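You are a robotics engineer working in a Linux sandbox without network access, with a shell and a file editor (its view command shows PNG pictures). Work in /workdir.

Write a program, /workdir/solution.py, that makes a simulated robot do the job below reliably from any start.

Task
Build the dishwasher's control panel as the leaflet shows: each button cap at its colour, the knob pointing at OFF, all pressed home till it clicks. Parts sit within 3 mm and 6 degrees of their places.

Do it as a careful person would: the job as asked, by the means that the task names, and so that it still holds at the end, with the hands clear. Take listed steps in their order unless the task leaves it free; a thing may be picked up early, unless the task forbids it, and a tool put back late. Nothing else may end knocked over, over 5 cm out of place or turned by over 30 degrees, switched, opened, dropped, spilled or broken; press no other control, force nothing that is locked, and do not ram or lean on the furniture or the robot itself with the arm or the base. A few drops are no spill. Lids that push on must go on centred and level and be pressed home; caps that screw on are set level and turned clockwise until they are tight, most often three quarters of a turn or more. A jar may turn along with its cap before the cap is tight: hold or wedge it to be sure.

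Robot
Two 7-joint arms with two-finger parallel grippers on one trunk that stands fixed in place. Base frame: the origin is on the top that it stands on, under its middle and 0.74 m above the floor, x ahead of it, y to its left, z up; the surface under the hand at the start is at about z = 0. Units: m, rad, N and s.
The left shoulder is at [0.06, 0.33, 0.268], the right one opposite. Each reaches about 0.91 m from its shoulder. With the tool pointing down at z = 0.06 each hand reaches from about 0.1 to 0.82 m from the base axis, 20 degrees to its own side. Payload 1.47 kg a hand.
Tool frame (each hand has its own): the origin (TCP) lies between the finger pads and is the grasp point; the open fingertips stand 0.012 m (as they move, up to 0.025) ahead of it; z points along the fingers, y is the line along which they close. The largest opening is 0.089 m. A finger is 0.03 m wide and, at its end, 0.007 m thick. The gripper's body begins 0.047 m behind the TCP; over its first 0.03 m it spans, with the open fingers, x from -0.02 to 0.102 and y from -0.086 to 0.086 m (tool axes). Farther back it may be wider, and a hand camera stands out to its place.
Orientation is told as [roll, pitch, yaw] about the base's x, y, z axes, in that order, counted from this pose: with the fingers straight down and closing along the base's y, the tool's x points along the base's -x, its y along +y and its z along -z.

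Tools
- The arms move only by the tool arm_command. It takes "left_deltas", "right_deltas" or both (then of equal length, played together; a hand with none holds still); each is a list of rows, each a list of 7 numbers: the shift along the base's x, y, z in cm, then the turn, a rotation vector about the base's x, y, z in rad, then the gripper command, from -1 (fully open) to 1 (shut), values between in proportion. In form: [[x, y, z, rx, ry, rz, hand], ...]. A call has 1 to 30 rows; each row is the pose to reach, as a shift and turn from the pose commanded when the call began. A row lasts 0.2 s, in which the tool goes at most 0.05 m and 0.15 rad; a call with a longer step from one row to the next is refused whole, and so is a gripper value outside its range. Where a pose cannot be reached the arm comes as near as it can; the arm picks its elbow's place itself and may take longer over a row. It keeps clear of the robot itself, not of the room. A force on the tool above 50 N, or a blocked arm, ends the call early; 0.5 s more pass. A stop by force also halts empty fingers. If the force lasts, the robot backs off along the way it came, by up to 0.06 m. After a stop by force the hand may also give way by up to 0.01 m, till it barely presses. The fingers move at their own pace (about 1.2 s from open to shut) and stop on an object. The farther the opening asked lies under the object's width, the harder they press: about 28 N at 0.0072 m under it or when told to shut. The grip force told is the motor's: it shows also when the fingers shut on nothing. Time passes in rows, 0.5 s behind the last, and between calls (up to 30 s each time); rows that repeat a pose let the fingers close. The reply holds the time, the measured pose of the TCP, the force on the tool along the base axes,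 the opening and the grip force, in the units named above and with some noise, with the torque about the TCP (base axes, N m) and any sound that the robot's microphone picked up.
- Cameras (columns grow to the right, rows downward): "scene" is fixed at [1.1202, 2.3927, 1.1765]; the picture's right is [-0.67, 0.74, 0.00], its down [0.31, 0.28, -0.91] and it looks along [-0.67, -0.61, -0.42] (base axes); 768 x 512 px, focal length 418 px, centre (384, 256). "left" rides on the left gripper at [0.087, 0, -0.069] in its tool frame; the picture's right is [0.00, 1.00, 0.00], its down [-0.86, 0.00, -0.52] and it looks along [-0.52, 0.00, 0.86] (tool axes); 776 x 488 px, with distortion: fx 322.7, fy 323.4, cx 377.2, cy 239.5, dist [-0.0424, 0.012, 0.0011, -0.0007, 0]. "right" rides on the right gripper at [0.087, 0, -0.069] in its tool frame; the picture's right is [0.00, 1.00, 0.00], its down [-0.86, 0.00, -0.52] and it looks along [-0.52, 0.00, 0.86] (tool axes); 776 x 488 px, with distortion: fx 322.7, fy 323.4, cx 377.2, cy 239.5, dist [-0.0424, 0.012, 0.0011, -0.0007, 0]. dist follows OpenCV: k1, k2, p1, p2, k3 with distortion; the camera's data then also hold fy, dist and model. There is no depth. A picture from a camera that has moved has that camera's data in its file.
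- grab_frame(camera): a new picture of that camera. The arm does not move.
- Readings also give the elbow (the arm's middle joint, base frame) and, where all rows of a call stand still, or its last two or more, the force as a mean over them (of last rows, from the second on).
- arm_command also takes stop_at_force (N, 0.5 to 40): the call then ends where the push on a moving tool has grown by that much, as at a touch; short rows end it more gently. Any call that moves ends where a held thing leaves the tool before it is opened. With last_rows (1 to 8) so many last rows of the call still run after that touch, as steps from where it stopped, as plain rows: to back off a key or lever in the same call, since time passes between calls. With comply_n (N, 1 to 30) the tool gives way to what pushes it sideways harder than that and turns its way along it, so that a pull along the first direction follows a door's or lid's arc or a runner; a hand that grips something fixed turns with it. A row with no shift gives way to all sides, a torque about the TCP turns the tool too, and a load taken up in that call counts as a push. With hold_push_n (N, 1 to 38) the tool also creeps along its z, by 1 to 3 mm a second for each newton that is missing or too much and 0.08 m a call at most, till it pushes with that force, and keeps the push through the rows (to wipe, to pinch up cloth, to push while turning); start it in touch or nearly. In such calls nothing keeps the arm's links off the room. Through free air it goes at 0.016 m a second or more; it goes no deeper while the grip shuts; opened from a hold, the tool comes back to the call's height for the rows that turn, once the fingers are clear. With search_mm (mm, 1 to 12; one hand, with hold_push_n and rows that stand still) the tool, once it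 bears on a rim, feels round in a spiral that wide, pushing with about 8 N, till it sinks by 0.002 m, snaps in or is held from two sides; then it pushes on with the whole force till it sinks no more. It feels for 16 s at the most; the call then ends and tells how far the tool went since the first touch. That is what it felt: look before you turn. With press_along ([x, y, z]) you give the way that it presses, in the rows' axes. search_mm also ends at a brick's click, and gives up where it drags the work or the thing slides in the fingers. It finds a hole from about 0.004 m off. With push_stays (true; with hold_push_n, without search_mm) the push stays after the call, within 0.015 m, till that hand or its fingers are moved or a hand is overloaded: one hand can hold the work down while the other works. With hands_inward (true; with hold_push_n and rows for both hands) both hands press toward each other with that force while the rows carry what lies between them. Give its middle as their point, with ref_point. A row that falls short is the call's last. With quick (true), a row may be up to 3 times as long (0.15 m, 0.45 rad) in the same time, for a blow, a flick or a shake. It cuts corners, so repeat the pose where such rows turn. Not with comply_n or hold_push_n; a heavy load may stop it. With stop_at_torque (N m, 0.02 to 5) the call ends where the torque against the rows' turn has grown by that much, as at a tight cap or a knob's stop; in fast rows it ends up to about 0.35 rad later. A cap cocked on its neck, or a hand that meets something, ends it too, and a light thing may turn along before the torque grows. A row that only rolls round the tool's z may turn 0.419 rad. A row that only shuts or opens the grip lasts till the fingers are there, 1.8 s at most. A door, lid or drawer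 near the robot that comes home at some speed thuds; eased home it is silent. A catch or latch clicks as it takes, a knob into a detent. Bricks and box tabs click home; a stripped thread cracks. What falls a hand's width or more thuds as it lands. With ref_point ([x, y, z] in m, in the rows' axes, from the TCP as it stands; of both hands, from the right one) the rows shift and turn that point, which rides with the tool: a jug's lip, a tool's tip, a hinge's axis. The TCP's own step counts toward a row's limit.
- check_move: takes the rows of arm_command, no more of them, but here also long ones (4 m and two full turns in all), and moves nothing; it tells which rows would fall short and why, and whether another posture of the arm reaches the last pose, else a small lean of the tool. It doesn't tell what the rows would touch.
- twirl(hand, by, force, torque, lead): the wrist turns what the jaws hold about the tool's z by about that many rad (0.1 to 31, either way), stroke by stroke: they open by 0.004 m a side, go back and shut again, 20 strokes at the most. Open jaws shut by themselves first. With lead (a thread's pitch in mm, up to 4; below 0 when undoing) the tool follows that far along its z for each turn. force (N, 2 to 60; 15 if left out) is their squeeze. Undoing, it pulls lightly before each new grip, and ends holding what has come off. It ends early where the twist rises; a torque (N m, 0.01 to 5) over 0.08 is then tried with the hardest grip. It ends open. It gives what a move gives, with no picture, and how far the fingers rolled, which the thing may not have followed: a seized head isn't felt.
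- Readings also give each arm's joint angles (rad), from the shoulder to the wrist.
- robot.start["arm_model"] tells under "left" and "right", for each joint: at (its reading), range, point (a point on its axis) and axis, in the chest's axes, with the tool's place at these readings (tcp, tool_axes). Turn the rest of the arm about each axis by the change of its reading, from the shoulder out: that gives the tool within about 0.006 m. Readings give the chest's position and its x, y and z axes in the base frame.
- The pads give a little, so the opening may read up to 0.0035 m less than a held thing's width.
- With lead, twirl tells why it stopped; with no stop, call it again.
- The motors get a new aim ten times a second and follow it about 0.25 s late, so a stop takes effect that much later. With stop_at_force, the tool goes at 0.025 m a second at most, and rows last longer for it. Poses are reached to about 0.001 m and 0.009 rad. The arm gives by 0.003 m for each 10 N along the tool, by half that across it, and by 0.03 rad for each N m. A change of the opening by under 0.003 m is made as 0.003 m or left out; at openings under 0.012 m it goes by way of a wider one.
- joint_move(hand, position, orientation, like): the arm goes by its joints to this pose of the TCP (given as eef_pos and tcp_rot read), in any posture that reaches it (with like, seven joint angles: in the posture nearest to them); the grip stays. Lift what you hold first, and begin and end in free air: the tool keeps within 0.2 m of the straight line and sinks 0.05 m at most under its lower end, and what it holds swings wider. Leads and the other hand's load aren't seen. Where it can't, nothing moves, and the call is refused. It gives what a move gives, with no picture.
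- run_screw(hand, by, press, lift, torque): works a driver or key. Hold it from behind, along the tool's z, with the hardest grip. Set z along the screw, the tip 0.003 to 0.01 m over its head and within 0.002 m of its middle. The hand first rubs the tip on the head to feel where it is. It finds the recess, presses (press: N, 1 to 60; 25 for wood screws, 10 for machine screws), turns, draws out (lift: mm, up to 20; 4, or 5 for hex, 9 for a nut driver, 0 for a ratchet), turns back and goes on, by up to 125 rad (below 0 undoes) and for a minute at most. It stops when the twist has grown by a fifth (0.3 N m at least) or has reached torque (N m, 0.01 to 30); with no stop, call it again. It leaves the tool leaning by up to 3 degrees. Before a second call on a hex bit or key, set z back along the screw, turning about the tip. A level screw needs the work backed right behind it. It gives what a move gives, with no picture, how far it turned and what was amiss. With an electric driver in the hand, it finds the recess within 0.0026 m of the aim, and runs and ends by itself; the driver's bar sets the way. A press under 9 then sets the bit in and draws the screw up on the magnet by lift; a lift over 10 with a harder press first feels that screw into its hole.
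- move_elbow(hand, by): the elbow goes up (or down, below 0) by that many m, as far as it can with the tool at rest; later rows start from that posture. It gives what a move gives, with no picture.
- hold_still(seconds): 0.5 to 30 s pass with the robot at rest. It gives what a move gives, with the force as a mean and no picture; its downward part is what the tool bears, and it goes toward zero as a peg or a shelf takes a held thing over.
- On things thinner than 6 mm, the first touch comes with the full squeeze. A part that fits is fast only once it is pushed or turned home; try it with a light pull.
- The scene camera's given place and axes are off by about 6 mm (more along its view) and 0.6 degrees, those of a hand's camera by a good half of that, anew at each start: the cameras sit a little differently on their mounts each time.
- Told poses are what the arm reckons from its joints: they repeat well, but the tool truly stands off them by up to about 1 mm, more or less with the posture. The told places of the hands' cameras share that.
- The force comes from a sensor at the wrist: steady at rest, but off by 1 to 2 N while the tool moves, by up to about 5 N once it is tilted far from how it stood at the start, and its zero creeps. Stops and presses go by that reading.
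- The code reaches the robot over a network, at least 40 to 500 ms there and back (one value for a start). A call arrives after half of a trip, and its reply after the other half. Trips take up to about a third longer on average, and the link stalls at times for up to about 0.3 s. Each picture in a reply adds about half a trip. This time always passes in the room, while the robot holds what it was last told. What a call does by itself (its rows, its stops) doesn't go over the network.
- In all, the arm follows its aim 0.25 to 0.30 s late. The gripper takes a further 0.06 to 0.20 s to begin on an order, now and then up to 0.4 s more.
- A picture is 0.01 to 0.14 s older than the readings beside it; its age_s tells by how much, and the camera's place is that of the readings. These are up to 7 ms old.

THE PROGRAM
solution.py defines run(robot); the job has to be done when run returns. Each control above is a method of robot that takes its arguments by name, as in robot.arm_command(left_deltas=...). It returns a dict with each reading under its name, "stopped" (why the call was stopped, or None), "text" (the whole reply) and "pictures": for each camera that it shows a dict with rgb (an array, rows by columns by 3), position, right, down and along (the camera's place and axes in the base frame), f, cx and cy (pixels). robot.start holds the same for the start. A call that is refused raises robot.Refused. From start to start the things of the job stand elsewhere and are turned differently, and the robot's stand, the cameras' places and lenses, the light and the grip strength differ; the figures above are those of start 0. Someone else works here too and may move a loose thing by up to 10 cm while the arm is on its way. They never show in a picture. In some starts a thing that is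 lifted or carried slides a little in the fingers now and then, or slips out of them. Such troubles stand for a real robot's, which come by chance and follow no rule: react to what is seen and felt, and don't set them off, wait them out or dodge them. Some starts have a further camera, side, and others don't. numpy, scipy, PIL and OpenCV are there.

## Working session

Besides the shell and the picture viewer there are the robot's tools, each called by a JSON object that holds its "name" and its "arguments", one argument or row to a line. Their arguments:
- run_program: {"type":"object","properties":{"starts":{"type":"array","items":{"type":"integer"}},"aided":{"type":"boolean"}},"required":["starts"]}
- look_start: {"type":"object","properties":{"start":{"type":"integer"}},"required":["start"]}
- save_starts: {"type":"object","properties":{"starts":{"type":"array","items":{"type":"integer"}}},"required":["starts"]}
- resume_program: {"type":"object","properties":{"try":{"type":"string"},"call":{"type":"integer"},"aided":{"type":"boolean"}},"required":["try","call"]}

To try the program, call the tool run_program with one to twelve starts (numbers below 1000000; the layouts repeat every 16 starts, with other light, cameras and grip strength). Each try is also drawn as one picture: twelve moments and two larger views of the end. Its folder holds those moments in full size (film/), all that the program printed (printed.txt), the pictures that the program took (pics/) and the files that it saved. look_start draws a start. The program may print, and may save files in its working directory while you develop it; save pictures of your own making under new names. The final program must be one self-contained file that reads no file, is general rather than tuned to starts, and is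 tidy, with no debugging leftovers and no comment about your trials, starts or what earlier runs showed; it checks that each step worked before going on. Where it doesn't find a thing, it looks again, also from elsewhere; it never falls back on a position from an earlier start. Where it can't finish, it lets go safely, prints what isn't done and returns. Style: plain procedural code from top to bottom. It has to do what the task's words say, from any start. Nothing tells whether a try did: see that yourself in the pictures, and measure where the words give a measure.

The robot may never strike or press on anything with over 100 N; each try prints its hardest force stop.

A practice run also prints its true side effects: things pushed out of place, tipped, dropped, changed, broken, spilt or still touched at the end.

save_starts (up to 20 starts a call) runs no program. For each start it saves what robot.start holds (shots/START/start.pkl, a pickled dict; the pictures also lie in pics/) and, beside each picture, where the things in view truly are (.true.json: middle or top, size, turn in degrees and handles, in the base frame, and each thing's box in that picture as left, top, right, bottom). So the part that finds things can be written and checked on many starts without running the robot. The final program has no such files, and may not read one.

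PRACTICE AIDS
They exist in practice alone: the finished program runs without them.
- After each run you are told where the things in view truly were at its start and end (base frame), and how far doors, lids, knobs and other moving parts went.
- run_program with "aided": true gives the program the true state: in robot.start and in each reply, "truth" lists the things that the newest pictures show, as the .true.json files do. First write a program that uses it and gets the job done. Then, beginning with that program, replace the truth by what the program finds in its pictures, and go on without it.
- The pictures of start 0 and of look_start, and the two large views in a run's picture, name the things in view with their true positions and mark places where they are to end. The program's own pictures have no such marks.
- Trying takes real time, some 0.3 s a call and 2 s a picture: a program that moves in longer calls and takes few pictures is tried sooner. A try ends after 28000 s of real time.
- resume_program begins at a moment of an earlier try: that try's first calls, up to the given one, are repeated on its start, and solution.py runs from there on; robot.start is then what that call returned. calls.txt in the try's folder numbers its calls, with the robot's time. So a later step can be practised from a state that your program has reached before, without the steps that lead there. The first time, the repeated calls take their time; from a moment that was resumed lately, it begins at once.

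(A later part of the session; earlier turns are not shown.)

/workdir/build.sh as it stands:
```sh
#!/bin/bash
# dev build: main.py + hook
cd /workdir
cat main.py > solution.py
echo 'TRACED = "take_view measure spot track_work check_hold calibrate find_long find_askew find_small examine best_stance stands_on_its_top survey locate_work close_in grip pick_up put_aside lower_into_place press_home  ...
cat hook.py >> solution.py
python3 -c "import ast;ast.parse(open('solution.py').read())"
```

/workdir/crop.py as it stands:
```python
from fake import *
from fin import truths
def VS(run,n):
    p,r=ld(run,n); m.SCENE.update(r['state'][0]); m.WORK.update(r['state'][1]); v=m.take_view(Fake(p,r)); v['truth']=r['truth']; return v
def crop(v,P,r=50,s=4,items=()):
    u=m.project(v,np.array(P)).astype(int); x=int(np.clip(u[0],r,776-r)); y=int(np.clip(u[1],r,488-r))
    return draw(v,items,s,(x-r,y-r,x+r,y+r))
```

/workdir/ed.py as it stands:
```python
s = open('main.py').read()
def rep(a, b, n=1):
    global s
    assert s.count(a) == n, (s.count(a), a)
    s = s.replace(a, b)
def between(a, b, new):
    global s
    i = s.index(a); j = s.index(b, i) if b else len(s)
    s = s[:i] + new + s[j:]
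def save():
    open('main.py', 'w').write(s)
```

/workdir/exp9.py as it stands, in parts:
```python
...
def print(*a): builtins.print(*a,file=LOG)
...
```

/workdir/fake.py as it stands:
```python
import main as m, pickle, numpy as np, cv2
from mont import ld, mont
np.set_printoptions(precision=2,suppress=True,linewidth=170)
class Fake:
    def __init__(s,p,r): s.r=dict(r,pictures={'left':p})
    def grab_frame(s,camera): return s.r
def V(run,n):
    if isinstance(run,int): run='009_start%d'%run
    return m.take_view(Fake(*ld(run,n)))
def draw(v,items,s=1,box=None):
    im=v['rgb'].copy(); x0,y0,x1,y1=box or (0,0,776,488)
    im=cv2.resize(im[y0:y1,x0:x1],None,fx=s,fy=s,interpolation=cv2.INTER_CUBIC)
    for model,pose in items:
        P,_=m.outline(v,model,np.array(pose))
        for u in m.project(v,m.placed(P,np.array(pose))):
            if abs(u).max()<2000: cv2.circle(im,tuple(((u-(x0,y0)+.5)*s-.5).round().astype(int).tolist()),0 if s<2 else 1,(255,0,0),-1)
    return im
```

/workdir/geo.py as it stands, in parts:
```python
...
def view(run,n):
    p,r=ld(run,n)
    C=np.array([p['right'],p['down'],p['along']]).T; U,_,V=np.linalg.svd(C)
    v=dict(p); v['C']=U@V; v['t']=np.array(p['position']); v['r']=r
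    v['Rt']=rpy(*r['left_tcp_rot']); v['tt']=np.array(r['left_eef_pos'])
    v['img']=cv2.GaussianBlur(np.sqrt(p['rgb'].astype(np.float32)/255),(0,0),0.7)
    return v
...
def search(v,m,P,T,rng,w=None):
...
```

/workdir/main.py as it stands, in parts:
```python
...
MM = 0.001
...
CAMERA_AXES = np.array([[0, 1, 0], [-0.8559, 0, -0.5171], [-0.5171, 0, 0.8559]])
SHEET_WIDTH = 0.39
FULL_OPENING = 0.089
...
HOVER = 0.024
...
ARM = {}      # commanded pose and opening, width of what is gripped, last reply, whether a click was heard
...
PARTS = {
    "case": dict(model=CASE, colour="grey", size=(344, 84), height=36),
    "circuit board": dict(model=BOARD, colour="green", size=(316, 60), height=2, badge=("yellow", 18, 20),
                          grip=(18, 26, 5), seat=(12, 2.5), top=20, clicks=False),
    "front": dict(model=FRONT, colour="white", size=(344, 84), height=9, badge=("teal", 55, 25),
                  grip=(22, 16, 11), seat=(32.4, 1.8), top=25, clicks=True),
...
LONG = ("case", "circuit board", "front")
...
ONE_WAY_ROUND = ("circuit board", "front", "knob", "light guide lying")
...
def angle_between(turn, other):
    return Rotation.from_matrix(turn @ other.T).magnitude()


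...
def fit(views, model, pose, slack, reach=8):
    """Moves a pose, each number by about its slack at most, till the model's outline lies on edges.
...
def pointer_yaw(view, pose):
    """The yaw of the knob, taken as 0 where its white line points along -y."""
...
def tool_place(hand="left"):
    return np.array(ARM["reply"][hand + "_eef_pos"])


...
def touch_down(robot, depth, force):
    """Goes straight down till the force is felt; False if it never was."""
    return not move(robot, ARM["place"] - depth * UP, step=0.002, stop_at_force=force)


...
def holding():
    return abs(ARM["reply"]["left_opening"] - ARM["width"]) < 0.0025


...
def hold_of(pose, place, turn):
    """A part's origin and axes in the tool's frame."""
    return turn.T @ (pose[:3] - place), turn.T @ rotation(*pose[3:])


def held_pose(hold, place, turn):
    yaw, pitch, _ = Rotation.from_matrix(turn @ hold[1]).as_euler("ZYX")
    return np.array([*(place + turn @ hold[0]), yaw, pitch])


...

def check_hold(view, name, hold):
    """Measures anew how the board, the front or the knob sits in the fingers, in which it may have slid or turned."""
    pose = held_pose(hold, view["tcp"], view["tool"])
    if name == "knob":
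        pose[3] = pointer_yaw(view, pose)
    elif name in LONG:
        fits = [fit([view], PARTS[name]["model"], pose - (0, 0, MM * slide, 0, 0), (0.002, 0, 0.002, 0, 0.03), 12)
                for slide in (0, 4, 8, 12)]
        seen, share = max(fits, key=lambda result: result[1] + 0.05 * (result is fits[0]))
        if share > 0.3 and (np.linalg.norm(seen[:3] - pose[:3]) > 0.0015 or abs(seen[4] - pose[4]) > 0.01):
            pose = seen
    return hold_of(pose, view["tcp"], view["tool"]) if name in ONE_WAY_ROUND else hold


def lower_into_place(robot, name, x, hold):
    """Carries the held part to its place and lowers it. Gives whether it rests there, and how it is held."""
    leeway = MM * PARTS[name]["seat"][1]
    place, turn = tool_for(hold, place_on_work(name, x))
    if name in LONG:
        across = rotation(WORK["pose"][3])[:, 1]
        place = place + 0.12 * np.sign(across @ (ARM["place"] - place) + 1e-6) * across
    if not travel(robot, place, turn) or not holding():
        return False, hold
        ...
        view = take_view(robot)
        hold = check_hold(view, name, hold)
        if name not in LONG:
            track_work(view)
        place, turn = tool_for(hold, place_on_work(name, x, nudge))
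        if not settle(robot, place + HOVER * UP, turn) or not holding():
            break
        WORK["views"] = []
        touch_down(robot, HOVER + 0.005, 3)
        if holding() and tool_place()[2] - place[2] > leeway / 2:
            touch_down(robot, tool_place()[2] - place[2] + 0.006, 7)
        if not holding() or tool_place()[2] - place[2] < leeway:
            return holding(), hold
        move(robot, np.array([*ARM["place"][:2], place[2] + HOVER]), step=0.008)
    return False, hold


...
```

```bash
cd /workdir && python3 summ.py runs/021* | cut -c1-170
```

```text
021_start28 #463 t674 The control panel is built.
     relay, 119: L124 7N #62 t104 arm 5 7 (646.4 184.7 60.2) F [0.1, -0.3
     relay, 119: L136 7N #72 t117 arm 5 7 (644.5 185.6 60.0) F [0.0, -0.2
     relay, 119: L145 7N #79 t127 arm 5 7 (645.4 186.1 60.2) F [0.5, -0.2
     relay, 119: L157 7N #89 t140 arm 6 7 (642.5 186.0 62.0) F [1.0, -0.1
     relay, 119: L162 track False
     relay, 119: L165 7N #95 t148 arm 10 7 (643.5 187.9 70.9) F [0.1, 0.2
     relay, 119: L170 track False
     relay, 119: L173 7N #101 t156 arm 4 7 (642.6 184.5 58.9) F [-0.4, 0.
     front, 0: L542 7N #331 t481 arm 5 7 (549.6 185.7 77.2) F [-0.5, 0.
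     knob, -132: L721 hold change [0.0, 0.0, 0.0, -1.6, 0.0, -0.1]
021_start46 #424 t539 The control panel is built.
021_start55 #421 t575 The control panel is built.
     front, 0: L497 7N #296 t402 arm 4 7 (552.4 185.0 77.2) F [-0.3, -0
021_start56 #424 t623 The control panel is built.
     circuit board, 0: L78 7N #33 t65 arm 9 7 (549.0 185.3 51.8) F [-1.0, 0.6,
     front, 0: L494 7N #293 t430 arm 4 7 (555.1 185.3 77.6) F [-0.2, 0.
021_start58 #426 t591 The control panel is built.
     circuit board, 0: L84 7N #39 t66 arm 9 7 (548.5 184.8 51.8) F [-1.7, 0.2,
021_start59 #426 t599 The control panel is built.
     yellow cap, -71: L578 7N #343 t486 arm 6 7 (470.4 185.9 85.3) F [-0.1, -1
     yellow cap, -71: L588 7N #351 t497 arm 4 7 (469.4 185.3 81.9) F [-1.7, -0
021_start61 #405 t593 The control panel is built.
     stem, -98: L402 7N #238 t353 arm 7 7 (424.5 184.6 65.8) F [0.0, 0.9
     knob, -132: L652 hold change [0.0, 0.0, 0.0, 2.1, 0.0, 0.1]
     knob, -132: L656 hold change [0.0, 0.0, 0.0, -3.1, 0.0, -0.2]
021_start64 #421 t626 The control panel is built.
     relay, 119: L98 close_in  = None
     relay, 119: L114 find_small  = [relay, P(763.5 364.7 9.5 y1.7 p0.0)]
     relay, 119: L145 7N #72 t123 arm 5 7 (646.4 184.8 58.0) F [-0.2, 0.4
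     front, 0: L502 hold change [-1.6, 0.0, 0.1, 0.0, 0.0, 0.1]
     front, 0: L509 7N #297 t443 arm 4 7 (555.0 184.7 78.0) F [-1.3, 0.
```

View /workdir/runs/021_start46/film.png

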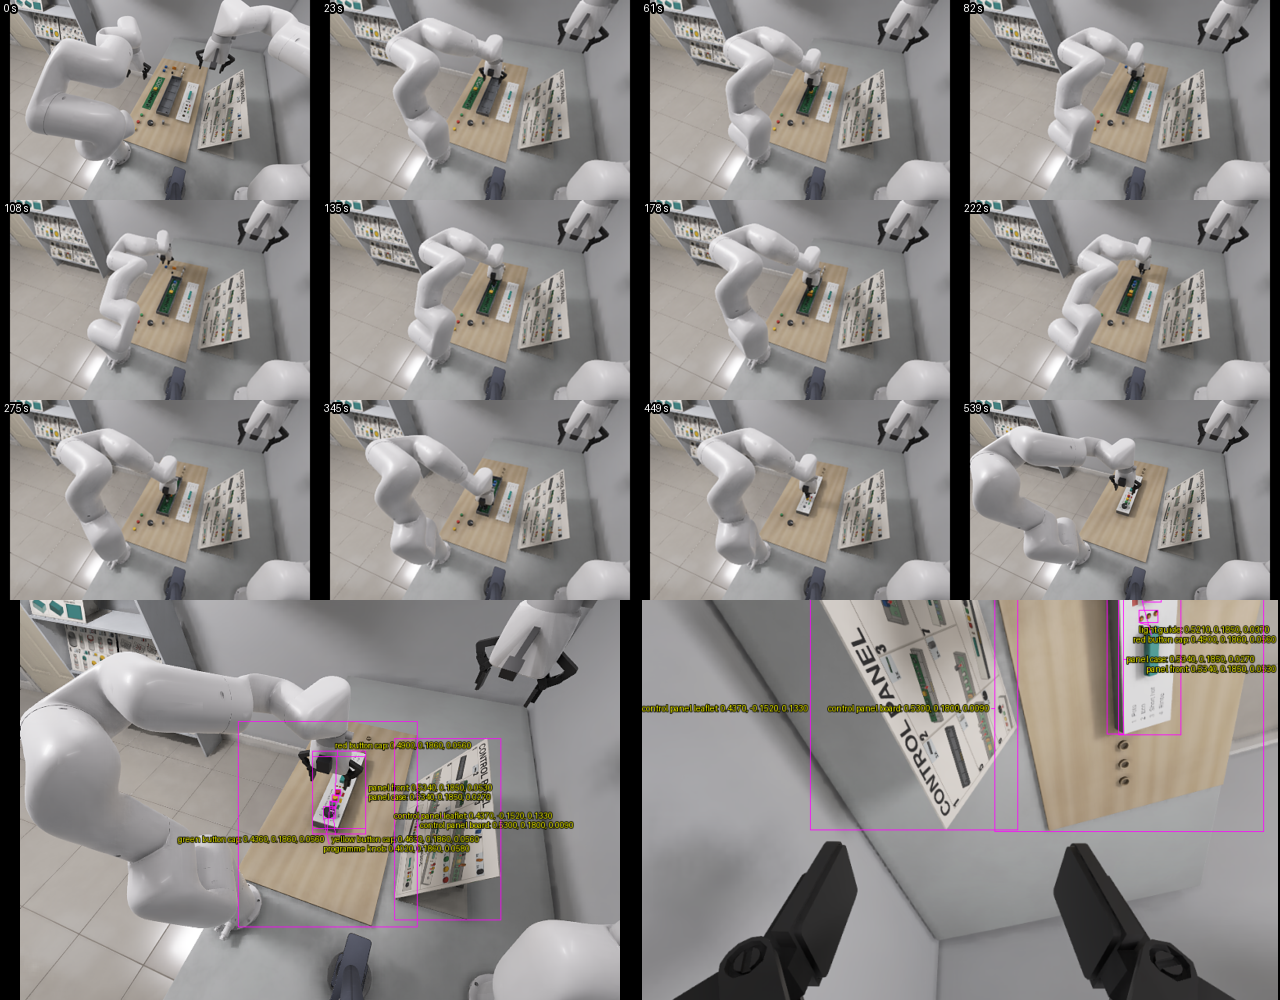

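```bash
cd /workdir && sed -n 92,190p runs/021_start28/log.txt | cut -c1-190; grep -n -A32 "fit_part \[, yellow" runs/021_start46/log.txt | cut -c1-170
```

```text
    #45 t79 arm 9 3 (548.3 184.7 65.4) F [-0.5, 0.2, 2.2] o0.0  stopped in row 9 (left hand): the force on the tool changed 
    #46 t81 arm 3  (548.2 184.4 84.9) F [-0.1, 0.3, -0.1] o0.0  
  < press_home  = True 
< fit_part  = True 
> fit_part [, relay, 119.400]
  > pick_up [, relay, relay, P(761.2 309.6 9.3 y-0.2 p0.0)]
    > close_in [, relay, P(761.2 309.6 9.3 y-0.2 p0.0), 0, False]
      #47 t82 arm 2  (548.1 185.0 112.7) F [-0.4, 0.2, -0.3] o0.0  
      #48 t84 arm 7  (757.8 309.5 114.5) F [0.2, 0.0, 0.3] o36.0  
      #49 t85 arm 2  (757.8 309.8 77.0) F [-0.5, 0.2, 0.1] o36.0  
        #50 PIC v11 False
      < measure [v11, relay, P(761.2 309.6 9.3 y-0.2 p0.0)] = [P(760.9 309.7 9.3 y-0.4 p0.0), 0.942] 
    < close_in  = [P(760.9 309.7 9.3 y-0.4 p0.0), [-0.008, 0.154, 0]] 
    > grip [, relay, P(760.9 309.7 9.3 y-0.4 p0.0), [-0.008, 0.154, 0]]
      #51 t87 arm 1  (757.1 309.9 76.9) F [-0.4, 0.3, -0.1] o36.0  
      #52 t89 arm 7 5 (757.1 309.7 42.0) F [-0.3, 0.2, 0.0] o36.0  
      #53 t91 arm 1  (757.2 309.8 42.0) F [-0.4, 0.3, 0.1] o19.9  
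      #54 t92 arm 4  (757.3 309.6 62.5) F [-0.1, 0.3, -0.3] o19.9  
      #55 t94 arm 3  (756.7 309.7 113.5) F [0.1, 0.2, -0.3] o19.9  
    < grip  = [(-1.4 0.0 32.8), R[  0.   -8.8 180. ]] 
  < pick_up  = [(-1.4 0.0 32.8), R[  0.   -8.8 180. ]] 
  > lower_into_place [, relay, 119.400, [(-1.4 0.0 32.8), R[  0.   -8.8 180. ]]]
    #56 t96 arm 5  (646.2 186.1 114.5) F [0.2, 0.4, 0.1] o19.9  
      #57 PIC v12 False
    < check_hold [v12, relay, [(-1.4 0.0 32.8), R[  0.   -8.8 180. ]]] = [(-1.4 0.0 32.8), R[  0.   -8.8 180. ]] 
    < track_work [v12] = True P(530.7 186.6 9.3 y-0.1 p0.0)
    #58 t97 arm 3  (646.3 187.0 81.3) F [0.3, 0.3, -0.1] o19.9  
      #59 PIC v13 False
    < check_hold [v13, relay, [(-1.4 0.0 32.8), R[  0.   -8.8 180. ]]] = [(-1.4 0.0 32.8), R[  0.   -8.8 180. ]] 
    < track_work [v13] = True P(530.2 185.9 9.3 y-0.5 p0.0)
    #60 t99 arm 1  (646.1 185.3 80.8) F [-0.2, 0.1, -0.1] o19.9  
    #61 t102 arm 15 3 (646.0 185.0 60.3) F [0.1, 0.1, 0.7] o19.9  stopped in row 13 (left hand): the force on the tool changed
    #62 t104 arm 5 7 (646.4 184.7 60.2) F [0.1, -0.3, 0.7] o19.9  stopped in row 5 (left hand): the force on the tool changed 
    #63 t105 arm 3  (645.6 185.4 81.0) F [0.1, 0.3, -0.4] o19.9  
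    #64 t106 arm 1  (645.6 185.3 80.6) F [0.0, 0.2, -0.5] o19.9  
      #65 PIC v14 False
    < check_hold [v14, relay, [(-1.4 0.0 32.8), R[  0.   -8.8 180. ]]] = [(-1.4 0.0 32.8), R[  0.   -8.8 180. ]] 
    < track_work [v14] = True P(528.5 185.8 9.3 y-0.3 p0.0)
    #66 t108 arm 1  (643.6 185.4 80.9) F [0.1, 0.2, -0.3] o19.9  
    #67 t109 arm 1  (643.7 185.4 80.8) F [0.2, 0.1, -0.2] o19.9  
    #68 t110 arm 1  (644.5 184.8 81.8) F [0.1, 0.2, -0.4] o19.9  
    #69 t111 arm 1  (645.0 185.8 81.5) F [-0.1, 0.1, -0.1] o19.9  
    #70 t112 arm 1  (643.5 185.5 81.4) F [0.1, 0.0, -0.2] o19.9  
    #71 t115 arm 15 3 (644.1 185.5 60.0) F [0.4, 0.0, 0.3] o19.9  stopped in row 13 (left hand): the force on the tool changed
    #72 t117 arm 5 7 (644.5 185.6 60.0) F [0.0, -0.2, 0.7] o19.9  stopped in row 5 (left hand): the force on the tool changed 
    #73 t118 arm 3  (644.2 185.3 81.2) F [0.2, 0.3, -0.2] o19.9  
    #74 t119 arm 1  (645.7 185.5 81.1) F [-0.1, 0.0, -0.4] o19.9  
      #75 PIC v15 False
    < check_hold [v15, relay, [(-1.4 0.0 32.8), R[  0.   -8.8 180. ]]] = [(-1.4 0.0 32.8), R[  0.   -8.8 180. ]] 
    < track_work [v15] = True P(527.2 186.1 9.3 y-0.2 p0.0)
    #76 t120 arm 1  (644.2 185.0 81.0) F [0.0, 0.0, -0.4] o19.9  
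    #77 t122 arm 1  (645.0 186.0 80.9) F [-0.2, 0.1, -0.4] o19.9  
    #78 t125 arm 15 3 (645.1 186.2 60.1) F [-0.1, 0.0, 0.1] o19.9  stopped in row 13 (left hand): the force on the tool changed
    #79 t127 arm 5 7 (645.4 186.1 60.2) F [0.5, -0.2, -0.1] o19.9  stopped in row 5 (left hand): the force on the tool changed 
    #80 t128 arm 3  (644.8 186.1 81.0) F [-0.2, 0.0, -0.5] o19.9  
    #81 t129 arm 1  (640.0 185.3 80.7) F [0.4, 0.2, 0.2] o19.9  
      #82 PIC v16 False
    < check_hold [v16, relay, [(-1.4 0.0 32.8), R[  0.   -8.8 180. ]]] = [(-1.4 0.0 32.8), R[  0.   -8.8 180. ]] 
    < track_work [v16] = True P(527.5 185.9 9.3 y0.0 p0.0)
    #83 t130 arm 1  (640.2 185.2 80.9) F [0.0, 0.2, -0.2] o19.9  
    #84 t132 arm 1  (640.9 186.5 81.6) F [0.2, 0.2, -0.1] o19.9  
    #85 t132 arm 1  (641.8 185.6 81.7) F [0.0, 0.1, -0.4] o19.9  
    #86 t134 arm 1  (640.7 186.4 80.3) F [0.1, 0.1, -0.1] o19.9  
    #87 t134 arm 1  (641.9 185.6 81.6) F [-0.1, 0.1, -0.1] o19.9  
    #88 t138 arm 15 3 (641.8 186.0 62.9) F [-0.1, 0.1, 0.9] o19.9  stopped in row 12 (left hand): the force on the tool changed
    #89 t140 arm 6 7 (642.5 186.0 62.0) F [1.0, -0.1, -1.1] o19.9 snap stopped in row 4 (left hand): the force on the tool changed 
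    #90 t141 arm 3  (641.5 186.4 81.3) F [0.0, 0.1, -1.6] o19.9  
    #91 t142 arm 1  (643.0 187.8 82.2) F [0.2, -0.1, -1.2] o19.9  
      #92 PIC v17 False
    < check_hold [v17, relay, [(-1.4 0.0 32.8), R[  0.   -8.8 180. ]]] = [(-1.4 0.0 32.8), R[  0.   -8.8 180. ]] 
    < track_work [v17] = False P(527.5 185.9 9.3 y0.0 p0.0)
    #93 t143 arm 1  (643.0 188.0 82.2) F [0.0, -0.3, -1.4] o19.9  
    #94 t146 arm 15 3 (643.0 188.1 70.9) F [0.4, -0.1, 0.3] o19.9  stopped in row 8 (left hand): the force on the tool changed 
    #95 t148 arm 10 7 (643.5 187.9 70.9) F [0.1, 0.2, 0.6] o19.9  stopped in row 4 (left hand): the force on the tool changed 
    #96 t149 arm 2  (642.3 188.4 81.1) F [0.1, 0.0, -1.2] o19.9  
    #97 t150 arm 1  (642.9 184.2 81.7) F [0.1, 0.1, -1.4] o19.9  
      #98 PIC v18 False
    < check_hold [v18, relay, [(-1.4 0.0 32.8), R[  0.   -8.8 180. ]]] = [(-1.4 0.0 32.8), R[  0.   -8.8 180. ]] 
    < track_work [v18] = False P(527.5 185.9 9.3 y0.0 p0.0)
    #99 t151 arm 1  (642.8 184.2 81.5) F [0.1, 0.0, -1.4] o19.9  
    #100 t155 arm 15 3 (642.2 184.5 58.9) F [0.4, 0.5, 0.4] o19.9  stopped in row 14 (left hand): the force on the tool changed
    #101 t156 arm 4 7 (642.6 184.5 58.9) F [-0.4, 0.4, 0.8] o19.9  stopped in row 4 (left hand): the force on the tool changed 
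  < lower_into_place  = [True, [(-1.4 0.0 32.8), R[  0.   -8.8 180. ]]] 
  #102 t158 arm 1  (642.6 184.5 58.9) F [0.0, 0.1, 0.3] o28.1  
  #103 t159 arm 4  (642.3 184.0 98.7) F [-0.1, -0.3, -0.2] o28.1  
  > press_home [, relay, 119.400]
    #104 t160 arm 1  (641.7 184.1 113.8) F [-0.1, 0.1, 0.0] o28.1  
    #105 t161 arm 2  (646.4 185.9 112.4) F [0.0, 0.0, 0.0] o0.0  
    #106 t163 arm 3  (646.4 185.4 79.9) F [-0.1, 0.3, 0.4] o0.0  
    #107 t164 arm 1  (646.9 186.3 79.0) F [0.2, 0.2, 0.1] o0.0  
    #108 t166 arm 9 3 (647.4 186.4 65.4) F [-0.2, 0.3, 0.9] o0.0  stopped in row 9 (left hand): the force on the tool changed 
    #109 t168 arm 3  (646.5 186.1 85.4) F [-0.3, 0.2, -0.3] o0.0  
  < press_home  = True 
< fit_part  = True 
> fit_part [, relay, 86.500]
  > pick_up [, relay, relay, P(811.5 309.4 9.3 y-0.6 p0.0)]
    > close_in [, relay, P(811.5 309.4 9.3 y-0.6 p0.0), 0, False]
      #110 t169 arm 2  (646.5 186.2 112.2) F [0.2, 0.1, 0.1] o0.0  
      #111 t171 arm 5  (804.2 308.8 115.5) F [-0.4, 0.2, 0.3] o36.0  
555:> fit_part [, yellow cap, -71]
556-  > pick_up [, yellow cap, yellow cap, P(209.7 311.7 9.0 y0.0 p0.0)]
557-    > close_in [, yellow cap, P(209.7 311.7 9.0 y0.0 p0.0), 0, False]
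558-      #333 t426 arm 1  (488.9 186.5 111.3) F [-0.2, 0.0, -0.2] o0.0  
559-      #334 t429 arm 8  (216.5 311.6 114.3) F [0.0, -0.1, -0.2] o36.1  
560-      #335 t430 arm 2  (216.7 311.6 74.3) F [0.0, -0.1, 0.0] o36.1  
561-        #336 PIC v43 False
562-      < measure [v43, yellow cap, P(209.7 311.7 9.0 y0.0 p0.0)] = [P(210.6 310.2 9.0 y0.0 p0.0), 0.750] 
563-    < close_in  = [P(210.6 310.2 9.0 y0.0 p0.0), [0.000, -0.309, 0]] 
564-    > grip [, yellow cap, P(210.6 310.2 9.0 y0.0 p0.0), [0.000, -0.309, 0]]
565-      #337 t431 arm 1  (218.2 309.8 74.6) F [-0.4, -0.1, -0.3] o36.1  
566-      #338 t433 arm 8 5 (217.5 309.5 39.2) F [-0.1, -0.1, -0.1] o36.1  
567-      #339 t434 arm 1  (218.4 310.1 39.2) F [-0.2, -0.5, -0.4] o19.6  
568-      #340 t436 arm 4  (218.6 310.3 59.5) F [0.2, -0.3, -0.1] o19.6  
569-      #341 t437 arm 3  (217.6 310.3 115.1) F [-0.1, 0.0, -0.4] o19.6  
570-    < grip  = [(1.7 -0.0 31.1), R[  0.   17.7 180. ]] 
571-  < pick_up  = [(1.7 -0.0 31.1), R[  0.   17.7 180. ]] 
572-  > lower_into_place [, yellow cap, -71, [(1.7 -0.0 31.1), R[  0.   17.7 180. ]]]
573-    #342 t439 arm 8  (469.9 185.8 114.5) F [-0.1, -0.4, 0.4] o19.6  
574-      #343 PIC v44 False
575-    < check_hold [v44, yellow cap, [(1.7 -0.0 31.1), R[  0.   17.7 180. ]]] = [(1.7 -0.0 31.1), R[  0.   17.7 180. ]] 
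576-    < track_work [v44] = True P(534.1 185.8 9.0 y-0.1 p0.0)
577-    #344 t440 arm 1  (471.1 186.1 104.2) F [-0.2, -0.1, -0.1] o19.6  
578-      #345 PIC v45 False
579-    < check_hold [v45, yellow cap, [(1.7 -0.0 31.1), R[  0.   17.7 180. ]]] = [(1.7 -0.0 31.1), R[  0.   17.7 180. ]] 
580-    < track_work [v45] = True P(534.1 186.0 9.0 y-0.1 p0.0)
581-    #346 t441 arm 1  (470.7 185.8 104.3) F [0.0, 0.0, -0.2] o19.6  
582-    #347 t445 arm 15 3 (470.8 185.6 81.8) F [-0.8, -0.4, 0.4] o19.6  stopped in row 14 (left hand): the force on the tool changed
583-  < lower_into_place  = [True, [(1.7 -0.0 31.1), R[  0.   17.7 180. ]]] 
584-  #348 t446 arm 1  (470.8 185.6 81.8) F [-0.5, -0.5, -0.1] o28.0  
585-  #349 t447 arm 4  (470.8 186.2 121.4) F [-0.1, -0.3, -0.3] o28.0  
586-  > press_home [, yellow cap, -71]
587-    #350 t448 arm 3  (463.1 186.0 112.3) F [-0.2, -0.3, 0.0] o0.0  
```

```bash
cd /workdir && cat > t37.py <<'E'
import re,glob,sys,os
from crop import *
from scipy.spatial.transform import Rotation as R
from multiprocessing import Pool
def job(run):
    out=[]; seen=set(); cur=None
    L=open(f'runs/{run}/log.txt').read().split('\n')
    for i,l in enumerate(L):
        if '> lower_into_place' in l: cur=i; k=0
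        g=re.search(r'< check_hold \[(v\d+), ([a-z ]+), \[\(([-\d. ]+)\), R\[([-\d. ]+)\]',l)
        if g and g[2] not in m.LONG:
            k+=1
            if k>2: continue
            v=VS(run,g[1]); name=g[2]
            hold=(np.array(g[3].split(),float)*1e-3,R.from_euler('ZYX',np.array(g[4].split(),float),degrees=True).as_matrix())
            pose=m.held_pose(hold,v['tcp'],v['tool'])
            part=m.PARTS[name]; model=part['model'] if name!='stem' else part['bare']
            fits=[m.fit([v],model,pose-(0,0,1e-3*s,0,0),(0,0,0.002,0,0),6) for s in (0,3,6,9)]
            best=max(fits,key=lambda r:r[1]+0.05*(r is fits[0]))
            out.append((run,name,g[1],k,(pose[2]-best[0][2])*1e3,best[1],fits[0][1]))
    return out
runs=[os.path.basename(p) for p in sorted(glob.glob('runs/019*')+glob.glob('runs/021*')) if os.path.exists(p+'/log.txt')]
with Pool(4) as p: res=sum(p.map(job,runs),[])
pickle.dump(res,open('t37.pkl','wb'))
for name in m.SMALL:
  for k in (1,2):
    r=[x for x in res if x[1]==name and x[3]==k]
    d=np.array([x[4] for x in r]); s=np.array([x[5] for x in r])
    print('%-12s'%name,k,len(r),'slide pct',np.percentile(d,[0,10,50,90,100]).round(1),'share',np.percentile(s,[0,10,50]).round(2))
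for x in res:
    if abs(x[4])>1.4: print(x[:4],np.round(x[4:],2))
E
nproc; time python3 t37.py
```

```text
2
relay        1 41 slide pct [-2.2 -1.  -0.2  0.3  2.6] share [0.3  0.45 0.66]
relay        2 41 slide pct [-1.  -0.7 -0.2  0.6  2.7] share [0.45 0.58 0.7 ]
light guide  1 20 slide pct [-1.5 -1.1 -0.5  0.1  0.3] share [0.48 0.59 0.74]
light guide  2 20 slide pct [-1.5 -1.2 -0.6 -0.1  0.1] share [0.48 0.6  0.73]
buzzer       1 20 slide pct [-1.8 -0.9 -0.4  0.1  0.4] share [0.37 0.37 0.46]
buzzer       2 20 slide pct [-0.8 -0.5 -0.1  0.3  0.4] share [0.36 0.45 0.52]
stem         1 60 slide pct [-3.3 -1.3 -0.3  0.6  1.9] share [0.25 0.4  0.45]
stem         2 60 slide pct [-3.3 -1.1 -0.2  0.9  3. ] share [0.3 0.4 0.5]
dial shaft   1 20 slide pct [-0.8 -0.6 -0.4 -0.1  0.2] share [0.51 0.53 0.66]
dial shaft   2 20 slide pct [-0.8 -0.6 -0.4 -0.1  0.2] share [0.49 0.58 0.66]
knob         1 21 slide pct [-0.7 -0.6 -0.4 -0.1  0.1] share [0.45 0.49 0.64]
knob         2 21 slide pct [-0.8 -0.6 -0.4 -0.1  0.1] share [0.43 0.47 0.59]
red cap      1 20 slide pct [-0.9 -0.6 -0.4 -0.2 -0. ] share [0.6  0.68 0.84]
red cap      2 20 slide pct [-1.  -0.7 -0.5 -0.3 -0.1] share [0.59 0.64 0.81]
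yellow cap   1 20 slide pct [-1.  -0.6 -0.4  0.   0.3] share [0.67 0.71 0.82]
yellow cap   2 20 slide pct [-0.9 -0.5 -0.4 -0.   0.2] share [0.59 0.66 0.76]
green cap    1 20 slide pct [-1.  -0.9 -0.6 -0.3 -0.2] share [0.54 0.65 0.8 ]
green cap    2 20 slide pct [-1.1 -1.  -0.7 -0.3 -0.2] share [0.57 0.63 0.79]
('019_start25', 'relay', 'v14', 2) [2.72 0.59 0.5 ]
('019_start25', 'stem', 'v41', 1) [-2.91  0.25  0.25]
('019_start25', 'stem', 'v42', 2) [-1.87  0.3   0.3 ]
('019_start29', 'stem', 'v30', 1) [-1.89  0.45  0.45]
('019_start3', 'light guide', 'v21', 1) [-1.41  0.79  0.79]
('019_start4', 'light guide', 'v21', 1) [-1.54  0.81  0.81]
('019_start4', 'light guide', 'v22', 2) [-1.53  0.85  0.85]
('019_start47', 'relay', 'v15', 1) [-2.2  0.3  0.3]
('019_start49', 'stem', 'v30', 1) [-3.06  0.75  0.65]
('019_start49', 'stem', 'v31', 2) [-2.97  0.8   0.8 ]
('019_start9', 'relay', 'v15', 1) [-1.94  0.31  0.31]
('019_start9', 'stem', 'v27', 1) [1.94 0.3  0.3 ]
('021_start28', 'relay', 'v12', 1) [2.64 0.76 0.76]
('021_start28', 'relay', 'v13', 2) [2.63 0.76 0.76]
('021_start28', 'buzzer', 'v26', 1) [-1.81  0.37  0.37]
('021_start46', 'stem', 'v30', 1) [-3.28  0.45  0.45]
('021_start46', 'stem', 'v31', 2) [-3.29  0.55  0.55]
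('021_start58', 'stem', 'v30', 1) [-1.82  0.4   0.35]
('021_start58', 'stem', 'v31', 2) [-1.53  0.5   0.4 ]
('021_start61', 'stem', 'v31', 2) [2.97 0.4  0.4 ]
real	0m33.301s
user	0m52.794s
sys	0m1.081s
```

```bash
cd /workdir && cp main.py main_v7.py && python3 - <<'E'
from ed import *
rep('SHEET_WIDTH = 0.39','SHEET_WIDTH = 0.41')
between('def check_hold','def lower_into_place','''def check_hold(view, name, hold):
    """Measures anew how a part sits in the fingers, in which it may have slid down or turned."""
    pose = held_pose(hold, view["tcp"], view["tool"])
    model = PARTS[name]["bare" if name == "stem" else "model"]
    slack, reach = ((0.002, 0, 0.002, 0, 0.03), 12) if name in LONG else ((0, 0, 0.002, 0, 0), 6)
    fits = [fit([view], model, pose - (0, 0, MM * slide, 0, 0), slack, reach) for slide in (0, 4, 8, 12)]
    seen, share = max(fits, key=lambda result: result[1] + 0.05 * (result is fits[0]))
    if name in LONG:
        has_slid = share > 0.3 and (np.linalg.norm(seen[:3] - pose[:3]) > 0.0015 or abs(seen[4] - pose[4]) > 0.01)
    else:
        has_slid = share > 0.5 and pose[2] - seen[2] > 0.0015
    pose = seen if has_slid else pose
    if name == "knob":
        pose[3] = pointer_yaw(view, pose)
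    return hold_of(pose, view["tcp"], view["tool"]) if has_slid or name in ONE_WAY_ROUND else hold


''')
rep('''        if not holding() or tool_place()[2] - place[2] < leeway:
''','''        if not holding() or ARM["clicked"] or tool_place()[2] - place[2] < leeway:
''')
save()
E
cat > t38.py <<'E'
import re,glob,sys,os
from crop import *
from scipy.spatial.transform import Rotation as R
from multiprocessing import Pool
def job(run):
    out=[]
    L=open(f'runs/{run}/log.txt').read().split('\n')
    for i,l in enumerate(L):
        g=re.search(r'< check_hold \[(v\d+), ([a-z ]+), \[\(([-\d. ]+)\), R\[([-\d. ]+)\]',l)
        if g and g[2] not in m.LONG:
            v=VS(run,g[1]); name=g[2]
            hold=(np.array(g[3].split(),float)*1e-3,R.from_euler('ZYX',np.array(g[4].split(),float),degrees=True).as_matrix())
            h=m.check_hold(v,name,hold)
            out.append((run,name,g[1],(h[0]-hold[0])*1e3,np.degrees(m.angle_between(h[1],hold[1]))))
    return out
runs=[os.path.basename(p) for a in sys.argv[1:] for p in sorted(glob.glob('runs/%s*'%a)) if os.path.exists(p+'/log.txt')]
with Pool(2) as p: res=sum(p.map(job,runs),[])
print(len(res))
for x in res:
    if np.linalg.norm(x[3])>0.5: print(x[:3],x[3],round(x[4],2))
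E
time python3 t38.py 012 015 018 019 021; grep -c "snap\|click" runs/021*/log.txt; grep -h -o "o[0-9.]* [a-z, ]*" runs/019*/log.txt runs/021*/log.txt | sed 's/^o[0-9.]* //' | sed 's/stopped.*//' | sort | uniq -c
```

```text
944
('012_start47', 'relay', 'v26') [ 0.03 -0.02 12.73] 0.09
('012_start48', 'relay', 'v16') [-0.52 -0.    1.76] 0.07
('012_start48', 'relay', 'v17') [-0.5  -0.    1.69] 0.07
('012_start48', 'relay', 'v18') [-0.52 -0.    1.75] 0.07
('012_start48', 'relay', 'v19') [-0.51 -0.01  1.72] 0.19
('012_start48', 'relay', 'v20') [-0.66 -0.01  2.23] 0.21
('012_start48', 'relay', 'v21') [-0.7  -0.01  2.38] 0.21
('019_start25', 'relay', 'v14') [-0.4   0.01  2.7 ] 0.12
('019_start25', 'relay', 'v15') [-0.42  0.01  2.87] 0.14
('019_start25', 'relay', 'v16') [-0.43  0.    2.88] 0.09
('019_start25', 'relay', 'v17') [-0.41  0.01  2.76] 0.11
('019_start25', 'relay', 'v18') [-0.43  0.01  2.89] 0.1
('019_start25', 'relay', 'v19') [-0.44  0.01  2.93] 0.11
('019_start25', 'relay', 'v24') [-0.01  0.   16.05] 0.0
('019_start3', 'stem', 'v31') [-5.76 -0.04 18.47] 0.11
('021_start28', 'relay', 'v12') [-0.41 -0.01  2.61] 0.18
('021_start28', 'relay', 'v13') [-0.4  -0.01  2.6 ] 0.19
('021_start28', 'relay', 'v14') [-0.41 -0.01  2.62] 0.19
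('021_start28', 'relay', 'v15') [-0.4   0.    2.61] 0.01
('021_start28', 'relay', 'v16') [-0.41 -0.    2.58] 0.05
runs/021_start28/log.txt:8
runs/021_start46/log.txt:8
runs/021_start55/log.txt:8
runs/021_start56/log.txt:8
runs/021_start58/log.txt:8
runs/021_start59/log.txt:8
runs/021_start61/log.txt:8
runs/021_start64/log.txt:8
   7389  
    160 snap 
real	0m47.280s
user	1m29.582s
sys	0m2.191s
```

```bash
cd /workdir && python3 - <<'E'
from ed import *
between('def check_hold','def lower_into_place','''def check_hold(view, name, hold):
    """Measures anew how a part sits in the fingers, in which it may have slid down or turned."""
    pose = held_pose(hold, view["tcp"], view["tool"])
    model = PARTS[name]["bare" if name == "stem" else "model"]
    slack, reach = ((0.002, 0, 0.002, 0, 0.03), 12) if name in LONG else ((0, 0, 0.002, 0, 0), 6)
    fits = [fit([view], model, pose - (0, 0, MM * slide, 0, 0), slack, reach) for slide in np.arange(4) * reach / 3]
    seen, share = max(fits, key=lambda result: result[1] + 0.05 * (result is fits[0]))
    if name in LONG:
        has_slid = share > 0.3 and (np.linalg.norm(seen[:3] - pose[:3]) > 0.0015 or abs(seen[4] - pose[4]) > 0.01)
    else:
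        has_slid = share > 0.5 and 0.0015 < pose[2] - seen[2] < 0.007
    pose = seen if has_slid else pose
    if name == "knob":
        pose[3] = pointer_yaw(view, pose)
    return hold_of(pose, view["tcp"], view["tool"]) if has_slid or name in ONE_WAY_ROUND else hold


''')
rep('touch_down(robot, HOVER + 0.005, 3)','touch_down(robot, HOVER + 0.008, 3)')
save()
E
time python3 t38.py 012 015 018 019 021; sed -n 100,175p runs/019_start25/log.txt | cut -c1-150 | grep -v "track_work\|check_hold\|PIC"
```

```text
944
('012_start48', 'relay', 'v16') [-0.52 -0.    1.76] 0.07
('012_start48', 'relay', 'v17') [-0.5  -0.    1.69] 0.07
('012_start48', 'relay', 'v18') [-0.52 -0.    1.75] 0.07
('012_start48', 'relay', 'v19') [-0.51 -0.01  1.72] 0.19
('012_start48', 'relay', 'v20') [-0.66 -0.01  2.23] 0.21
('012_start48', 'relay', 'v21') [-0.7  -0.01  2.38] 0.21
('019_start25', 'relay', 'v14') [-0.38  0.01  2.54] 0.12
('019_start25', 'relay', 'v15') [-0.42  0.01  2.87] 0.14
('019_start25', 'relay', 'v16') [-0.43  0.    2.88] 0.09
('019_start25', 'relay', 'v17') [-0.41  0.01  2.76] 0.11
('019_start25', 'relay', 'v18') [-0.43  0.01  2.89] 0.1
('019_start25', 'relay', 'v19') [-0.44  0.01  2.93] 0.11
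('021_start28', 'relay', 'v12') [-0.41 -0.01  2.61] 0.18
('021_start28', 'relay', 'v13') [-0.4  -0.01  2.6 ] 0.19
('021_start28', 'relay', 'v14') [-0.41 -0.01  2.62] 0.19
('021_start28', 'relay', 'v15') [-0.4   0.    2.61] 0.01
('021_start28', 'relay', 'v16') [-0.41 -0.    2.59] 0.05
    #52 t86 arm 3  (547.5 184.3 84.8) F [0.2, 0.1, -0.1] o0.0  
  < press_home  = True 
< fit_part  = True 
> fit_part [, relay, 119.400]
  > pick_up [, relay, relay, P(759.4 310.7 9.0 y-0.4 p0.0)]
    > close_in [, relay, P(759.4 310.7 9.0 y-0.4 p0.0), 0, False]
      #53 t87 arm 2  (547.7 184.2 112.6) F [-0.3, 0.2, -0.1] o0.0  
      #54 t89 arm 7  (755.9 311.0 113.4) F [0.1, 0.0, 0.2] o35.9  
      #55 t90 arm 2  (756.0 311.1 77.0) F [0.4, 0.0, 0.1] o35.9  
      < measure [v12, relay, P(759.4 310.7 9.0 y-0.4 p0.0)] = [P(759.6 310.6 9.0 y-0.2 p0.0), 0.884] 
    < close_in  = [P(759.6 310.6 9.0 y-0.2 p0.0), [-0.004, 0.149, 0]] 
    > grip [, relay, P(759.6 310.6 9.0 y-0.2 p0.0), [-0.004, 0.149, 0]]
      #57 t92 arm 1  (755.9 311.0 77.0) F [0.4, 0.0, 0.1] o35.9  
      #58 t94 arm 7 5 (756.4 310.5 42.0) F [0.1, 0.3, 0.1] o35.9  
      #59 t95 arm 1  (756.5 310.4 41.9) F [0.1, 0.3, 0.2] o19.9  
      #60 t97 arm 4  (755.6 311.0 62.0) F [0.3, 0.3, -0.1] o19.9  
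      #61 t98 arm 3  (755.8 310.2 113.4) F [-0.1, 0.2, 0.0] o19.9  
    < grip  = [(-1.8 -0.0 33.0), R[  0.   -8.5 180. ]] 
  < pick_up  = [(-1.8 -0.0 33.0), R[  0.   -8.5 180. ]] 
  > lower_into_place [, relay, 119.400, [(-1.8 -0.0 33.0), R[  0.   -8.5 180. ]]]
    #62 t100 arm 5  (646.0 184.0 113.7) F [-0.2, 0.0, 0.1] o19.9  
    #64 t102 arm 3  (644.3 184.7 81.1) F [0.1, 0.3, 0.2] o19.9  
    #66 t103 arm 1  (644.6 184.8 81.1) F [0.2, 0.3, 0.1] o19.9  
    #67 t106 arm 15 3 (645.0 184.8 60.0) F [0.4, 0.2, 0.8] o19.9  stopped in row 13 (left hand): the force on the tool changed
    #68 t108 arm 5 7 (645.4 185.1 60.0) F [0.2, 0.3, 0.9] o19.9  stopped in row 4 (left hand): the force on the tool changed 
    #69 t109 arm 3  (644.6 185.0 80.4) F [0.4, 0.0, 0.0] o19.9  
    #70 t110 arm 1  (644.6 185.1 80.2) F [0.3, 0.0, 0.0] o19.9  
    #72 t112 arm 1  (642.7 185.7 80.3) F [0.1, 0.5, -0.4] o19.9  
    #73 t112 arm 1  (644.4 185.6 81.6) F [0.1, 0.2, -0.2] o19.9  
    #74 t113 arm 1  (644.3 185.6 81.6) F [0.2, 0.3, -0.2] o19.9  
    #75 t117 arm 15 3 (644.3 185.1 59.7) F [0.0, -0.3, 0.4] o19.9  stopped in row 13 (left hand): the force on the tool changed
    #76 t118 arm 5 7 (644.8 185.5 59.7) F [0.0, -0.1, 0.6] o19.9  stopped in row 5 (left hand): the force on the tool changed 
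    #77 t120 arm 3  (644.1 185.5 81.3) F [0.9, 0.2, -0.3] o19.9  
    #78 t121 arm 1  (645.7 185.1 80.6) F [0.5, 0.3, -0.2] o19.9  
    #80 t122 arm 1  (644.3 185.1 80.7) F [0.2, 0.2, -0.4] o19.9  
    #81 t123 arm 1  (645.7 185.2 81.7) F [0.4, 0.1, -0.2] o19.9  
    #82 t126 arm 15 3 (645.7 185.4 59.8) F [0.4, 0.2, 0.3] o19.9  stopped in row 13 (left hand): the force on the tool changed
    #83 t128 arm 5 7 (646.2 185.3 59.8) F [0.4, 0.2, 0.5] o19.9  stopped in row 4 (left hand): the force on the tool changed 
    #84 t129 arm 3  (645.7 185.3 81.6) F [0.1, 0.1, -0.2] o19.9  
    #85 t130 arm 1  (641.7 185.9 81.2) F [0.3, 0.1, -0.3] o19.9  
    #87 t131 arm 1  (643.0 186.1 81.0) F [0.2, 0.1, -0.1] o19.9  
    #88 t135 arm 15 3 (643.0 186.0 59.9) F [0.0, 0.3, 0.9] o19.9  stopped in row 13 (left hand): the force on the tool changed
    #89 t136 arm 5 7 (643.7 185.5 59.7) F [0.3, 0.0, 0.8] o19.9  stopped in row 4 (left hand): the force on the tool changed 
    #90 t138 arm 3  (642.6 186.4 80.9) F [0.6, 0.4, 0.0] o19.9  
    #91 t138 arm 1  (643.9 187.6 80.9) F [0.2, 0.0, -0.2] o19.9  
    #93 t140 arm 1  (641.1 188.4 80.6) F [0.5, 0.2, -0.2] o19.9  
    #94 t141 arm 1  (642.0 189.2 82.0) F [0.3, 0.0, -0.2] o19.9  
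    #95 t142 arm 1  (641.2 188.1 80.4) F [0.2, 0.1, -0.2] o19.9  
    #96 t143 arm 1  (643.0 188.4 81.8) F [0.0, 0.3, 0.1] o19.9  
    #97 t144 arm 1  (641.2 188.4 81.3) F [0.0, 0.2, 0.0] o19.9  
    #98 t147 arm 15 3 (641.3 188.5 60.0) F [0.2, 0.1, 1.0] o19.9  stopped in row 13 (left hand): the force on the tool changed
    #99 t148 arm 5 7 (641.8 188.4 60.0) F [0.4, 0.1, 0.7] o19.9  stopped in row 4 (left hand): the force on the tool changed 
    #100 t150 arm 3  (641.0 188.6 80.8) F [0.3, 0.1, 0.0] o19.9  
    #101 t151 arm 1  (641.4 185.2 81.0) F [0.6, 0.6, -0.4] o19.9  
real	0m50.032s
user	1m31.594s
sys	0m2.020s
```

```bash
cd /workdir && ./build.sh
```

```text
(no output)
```

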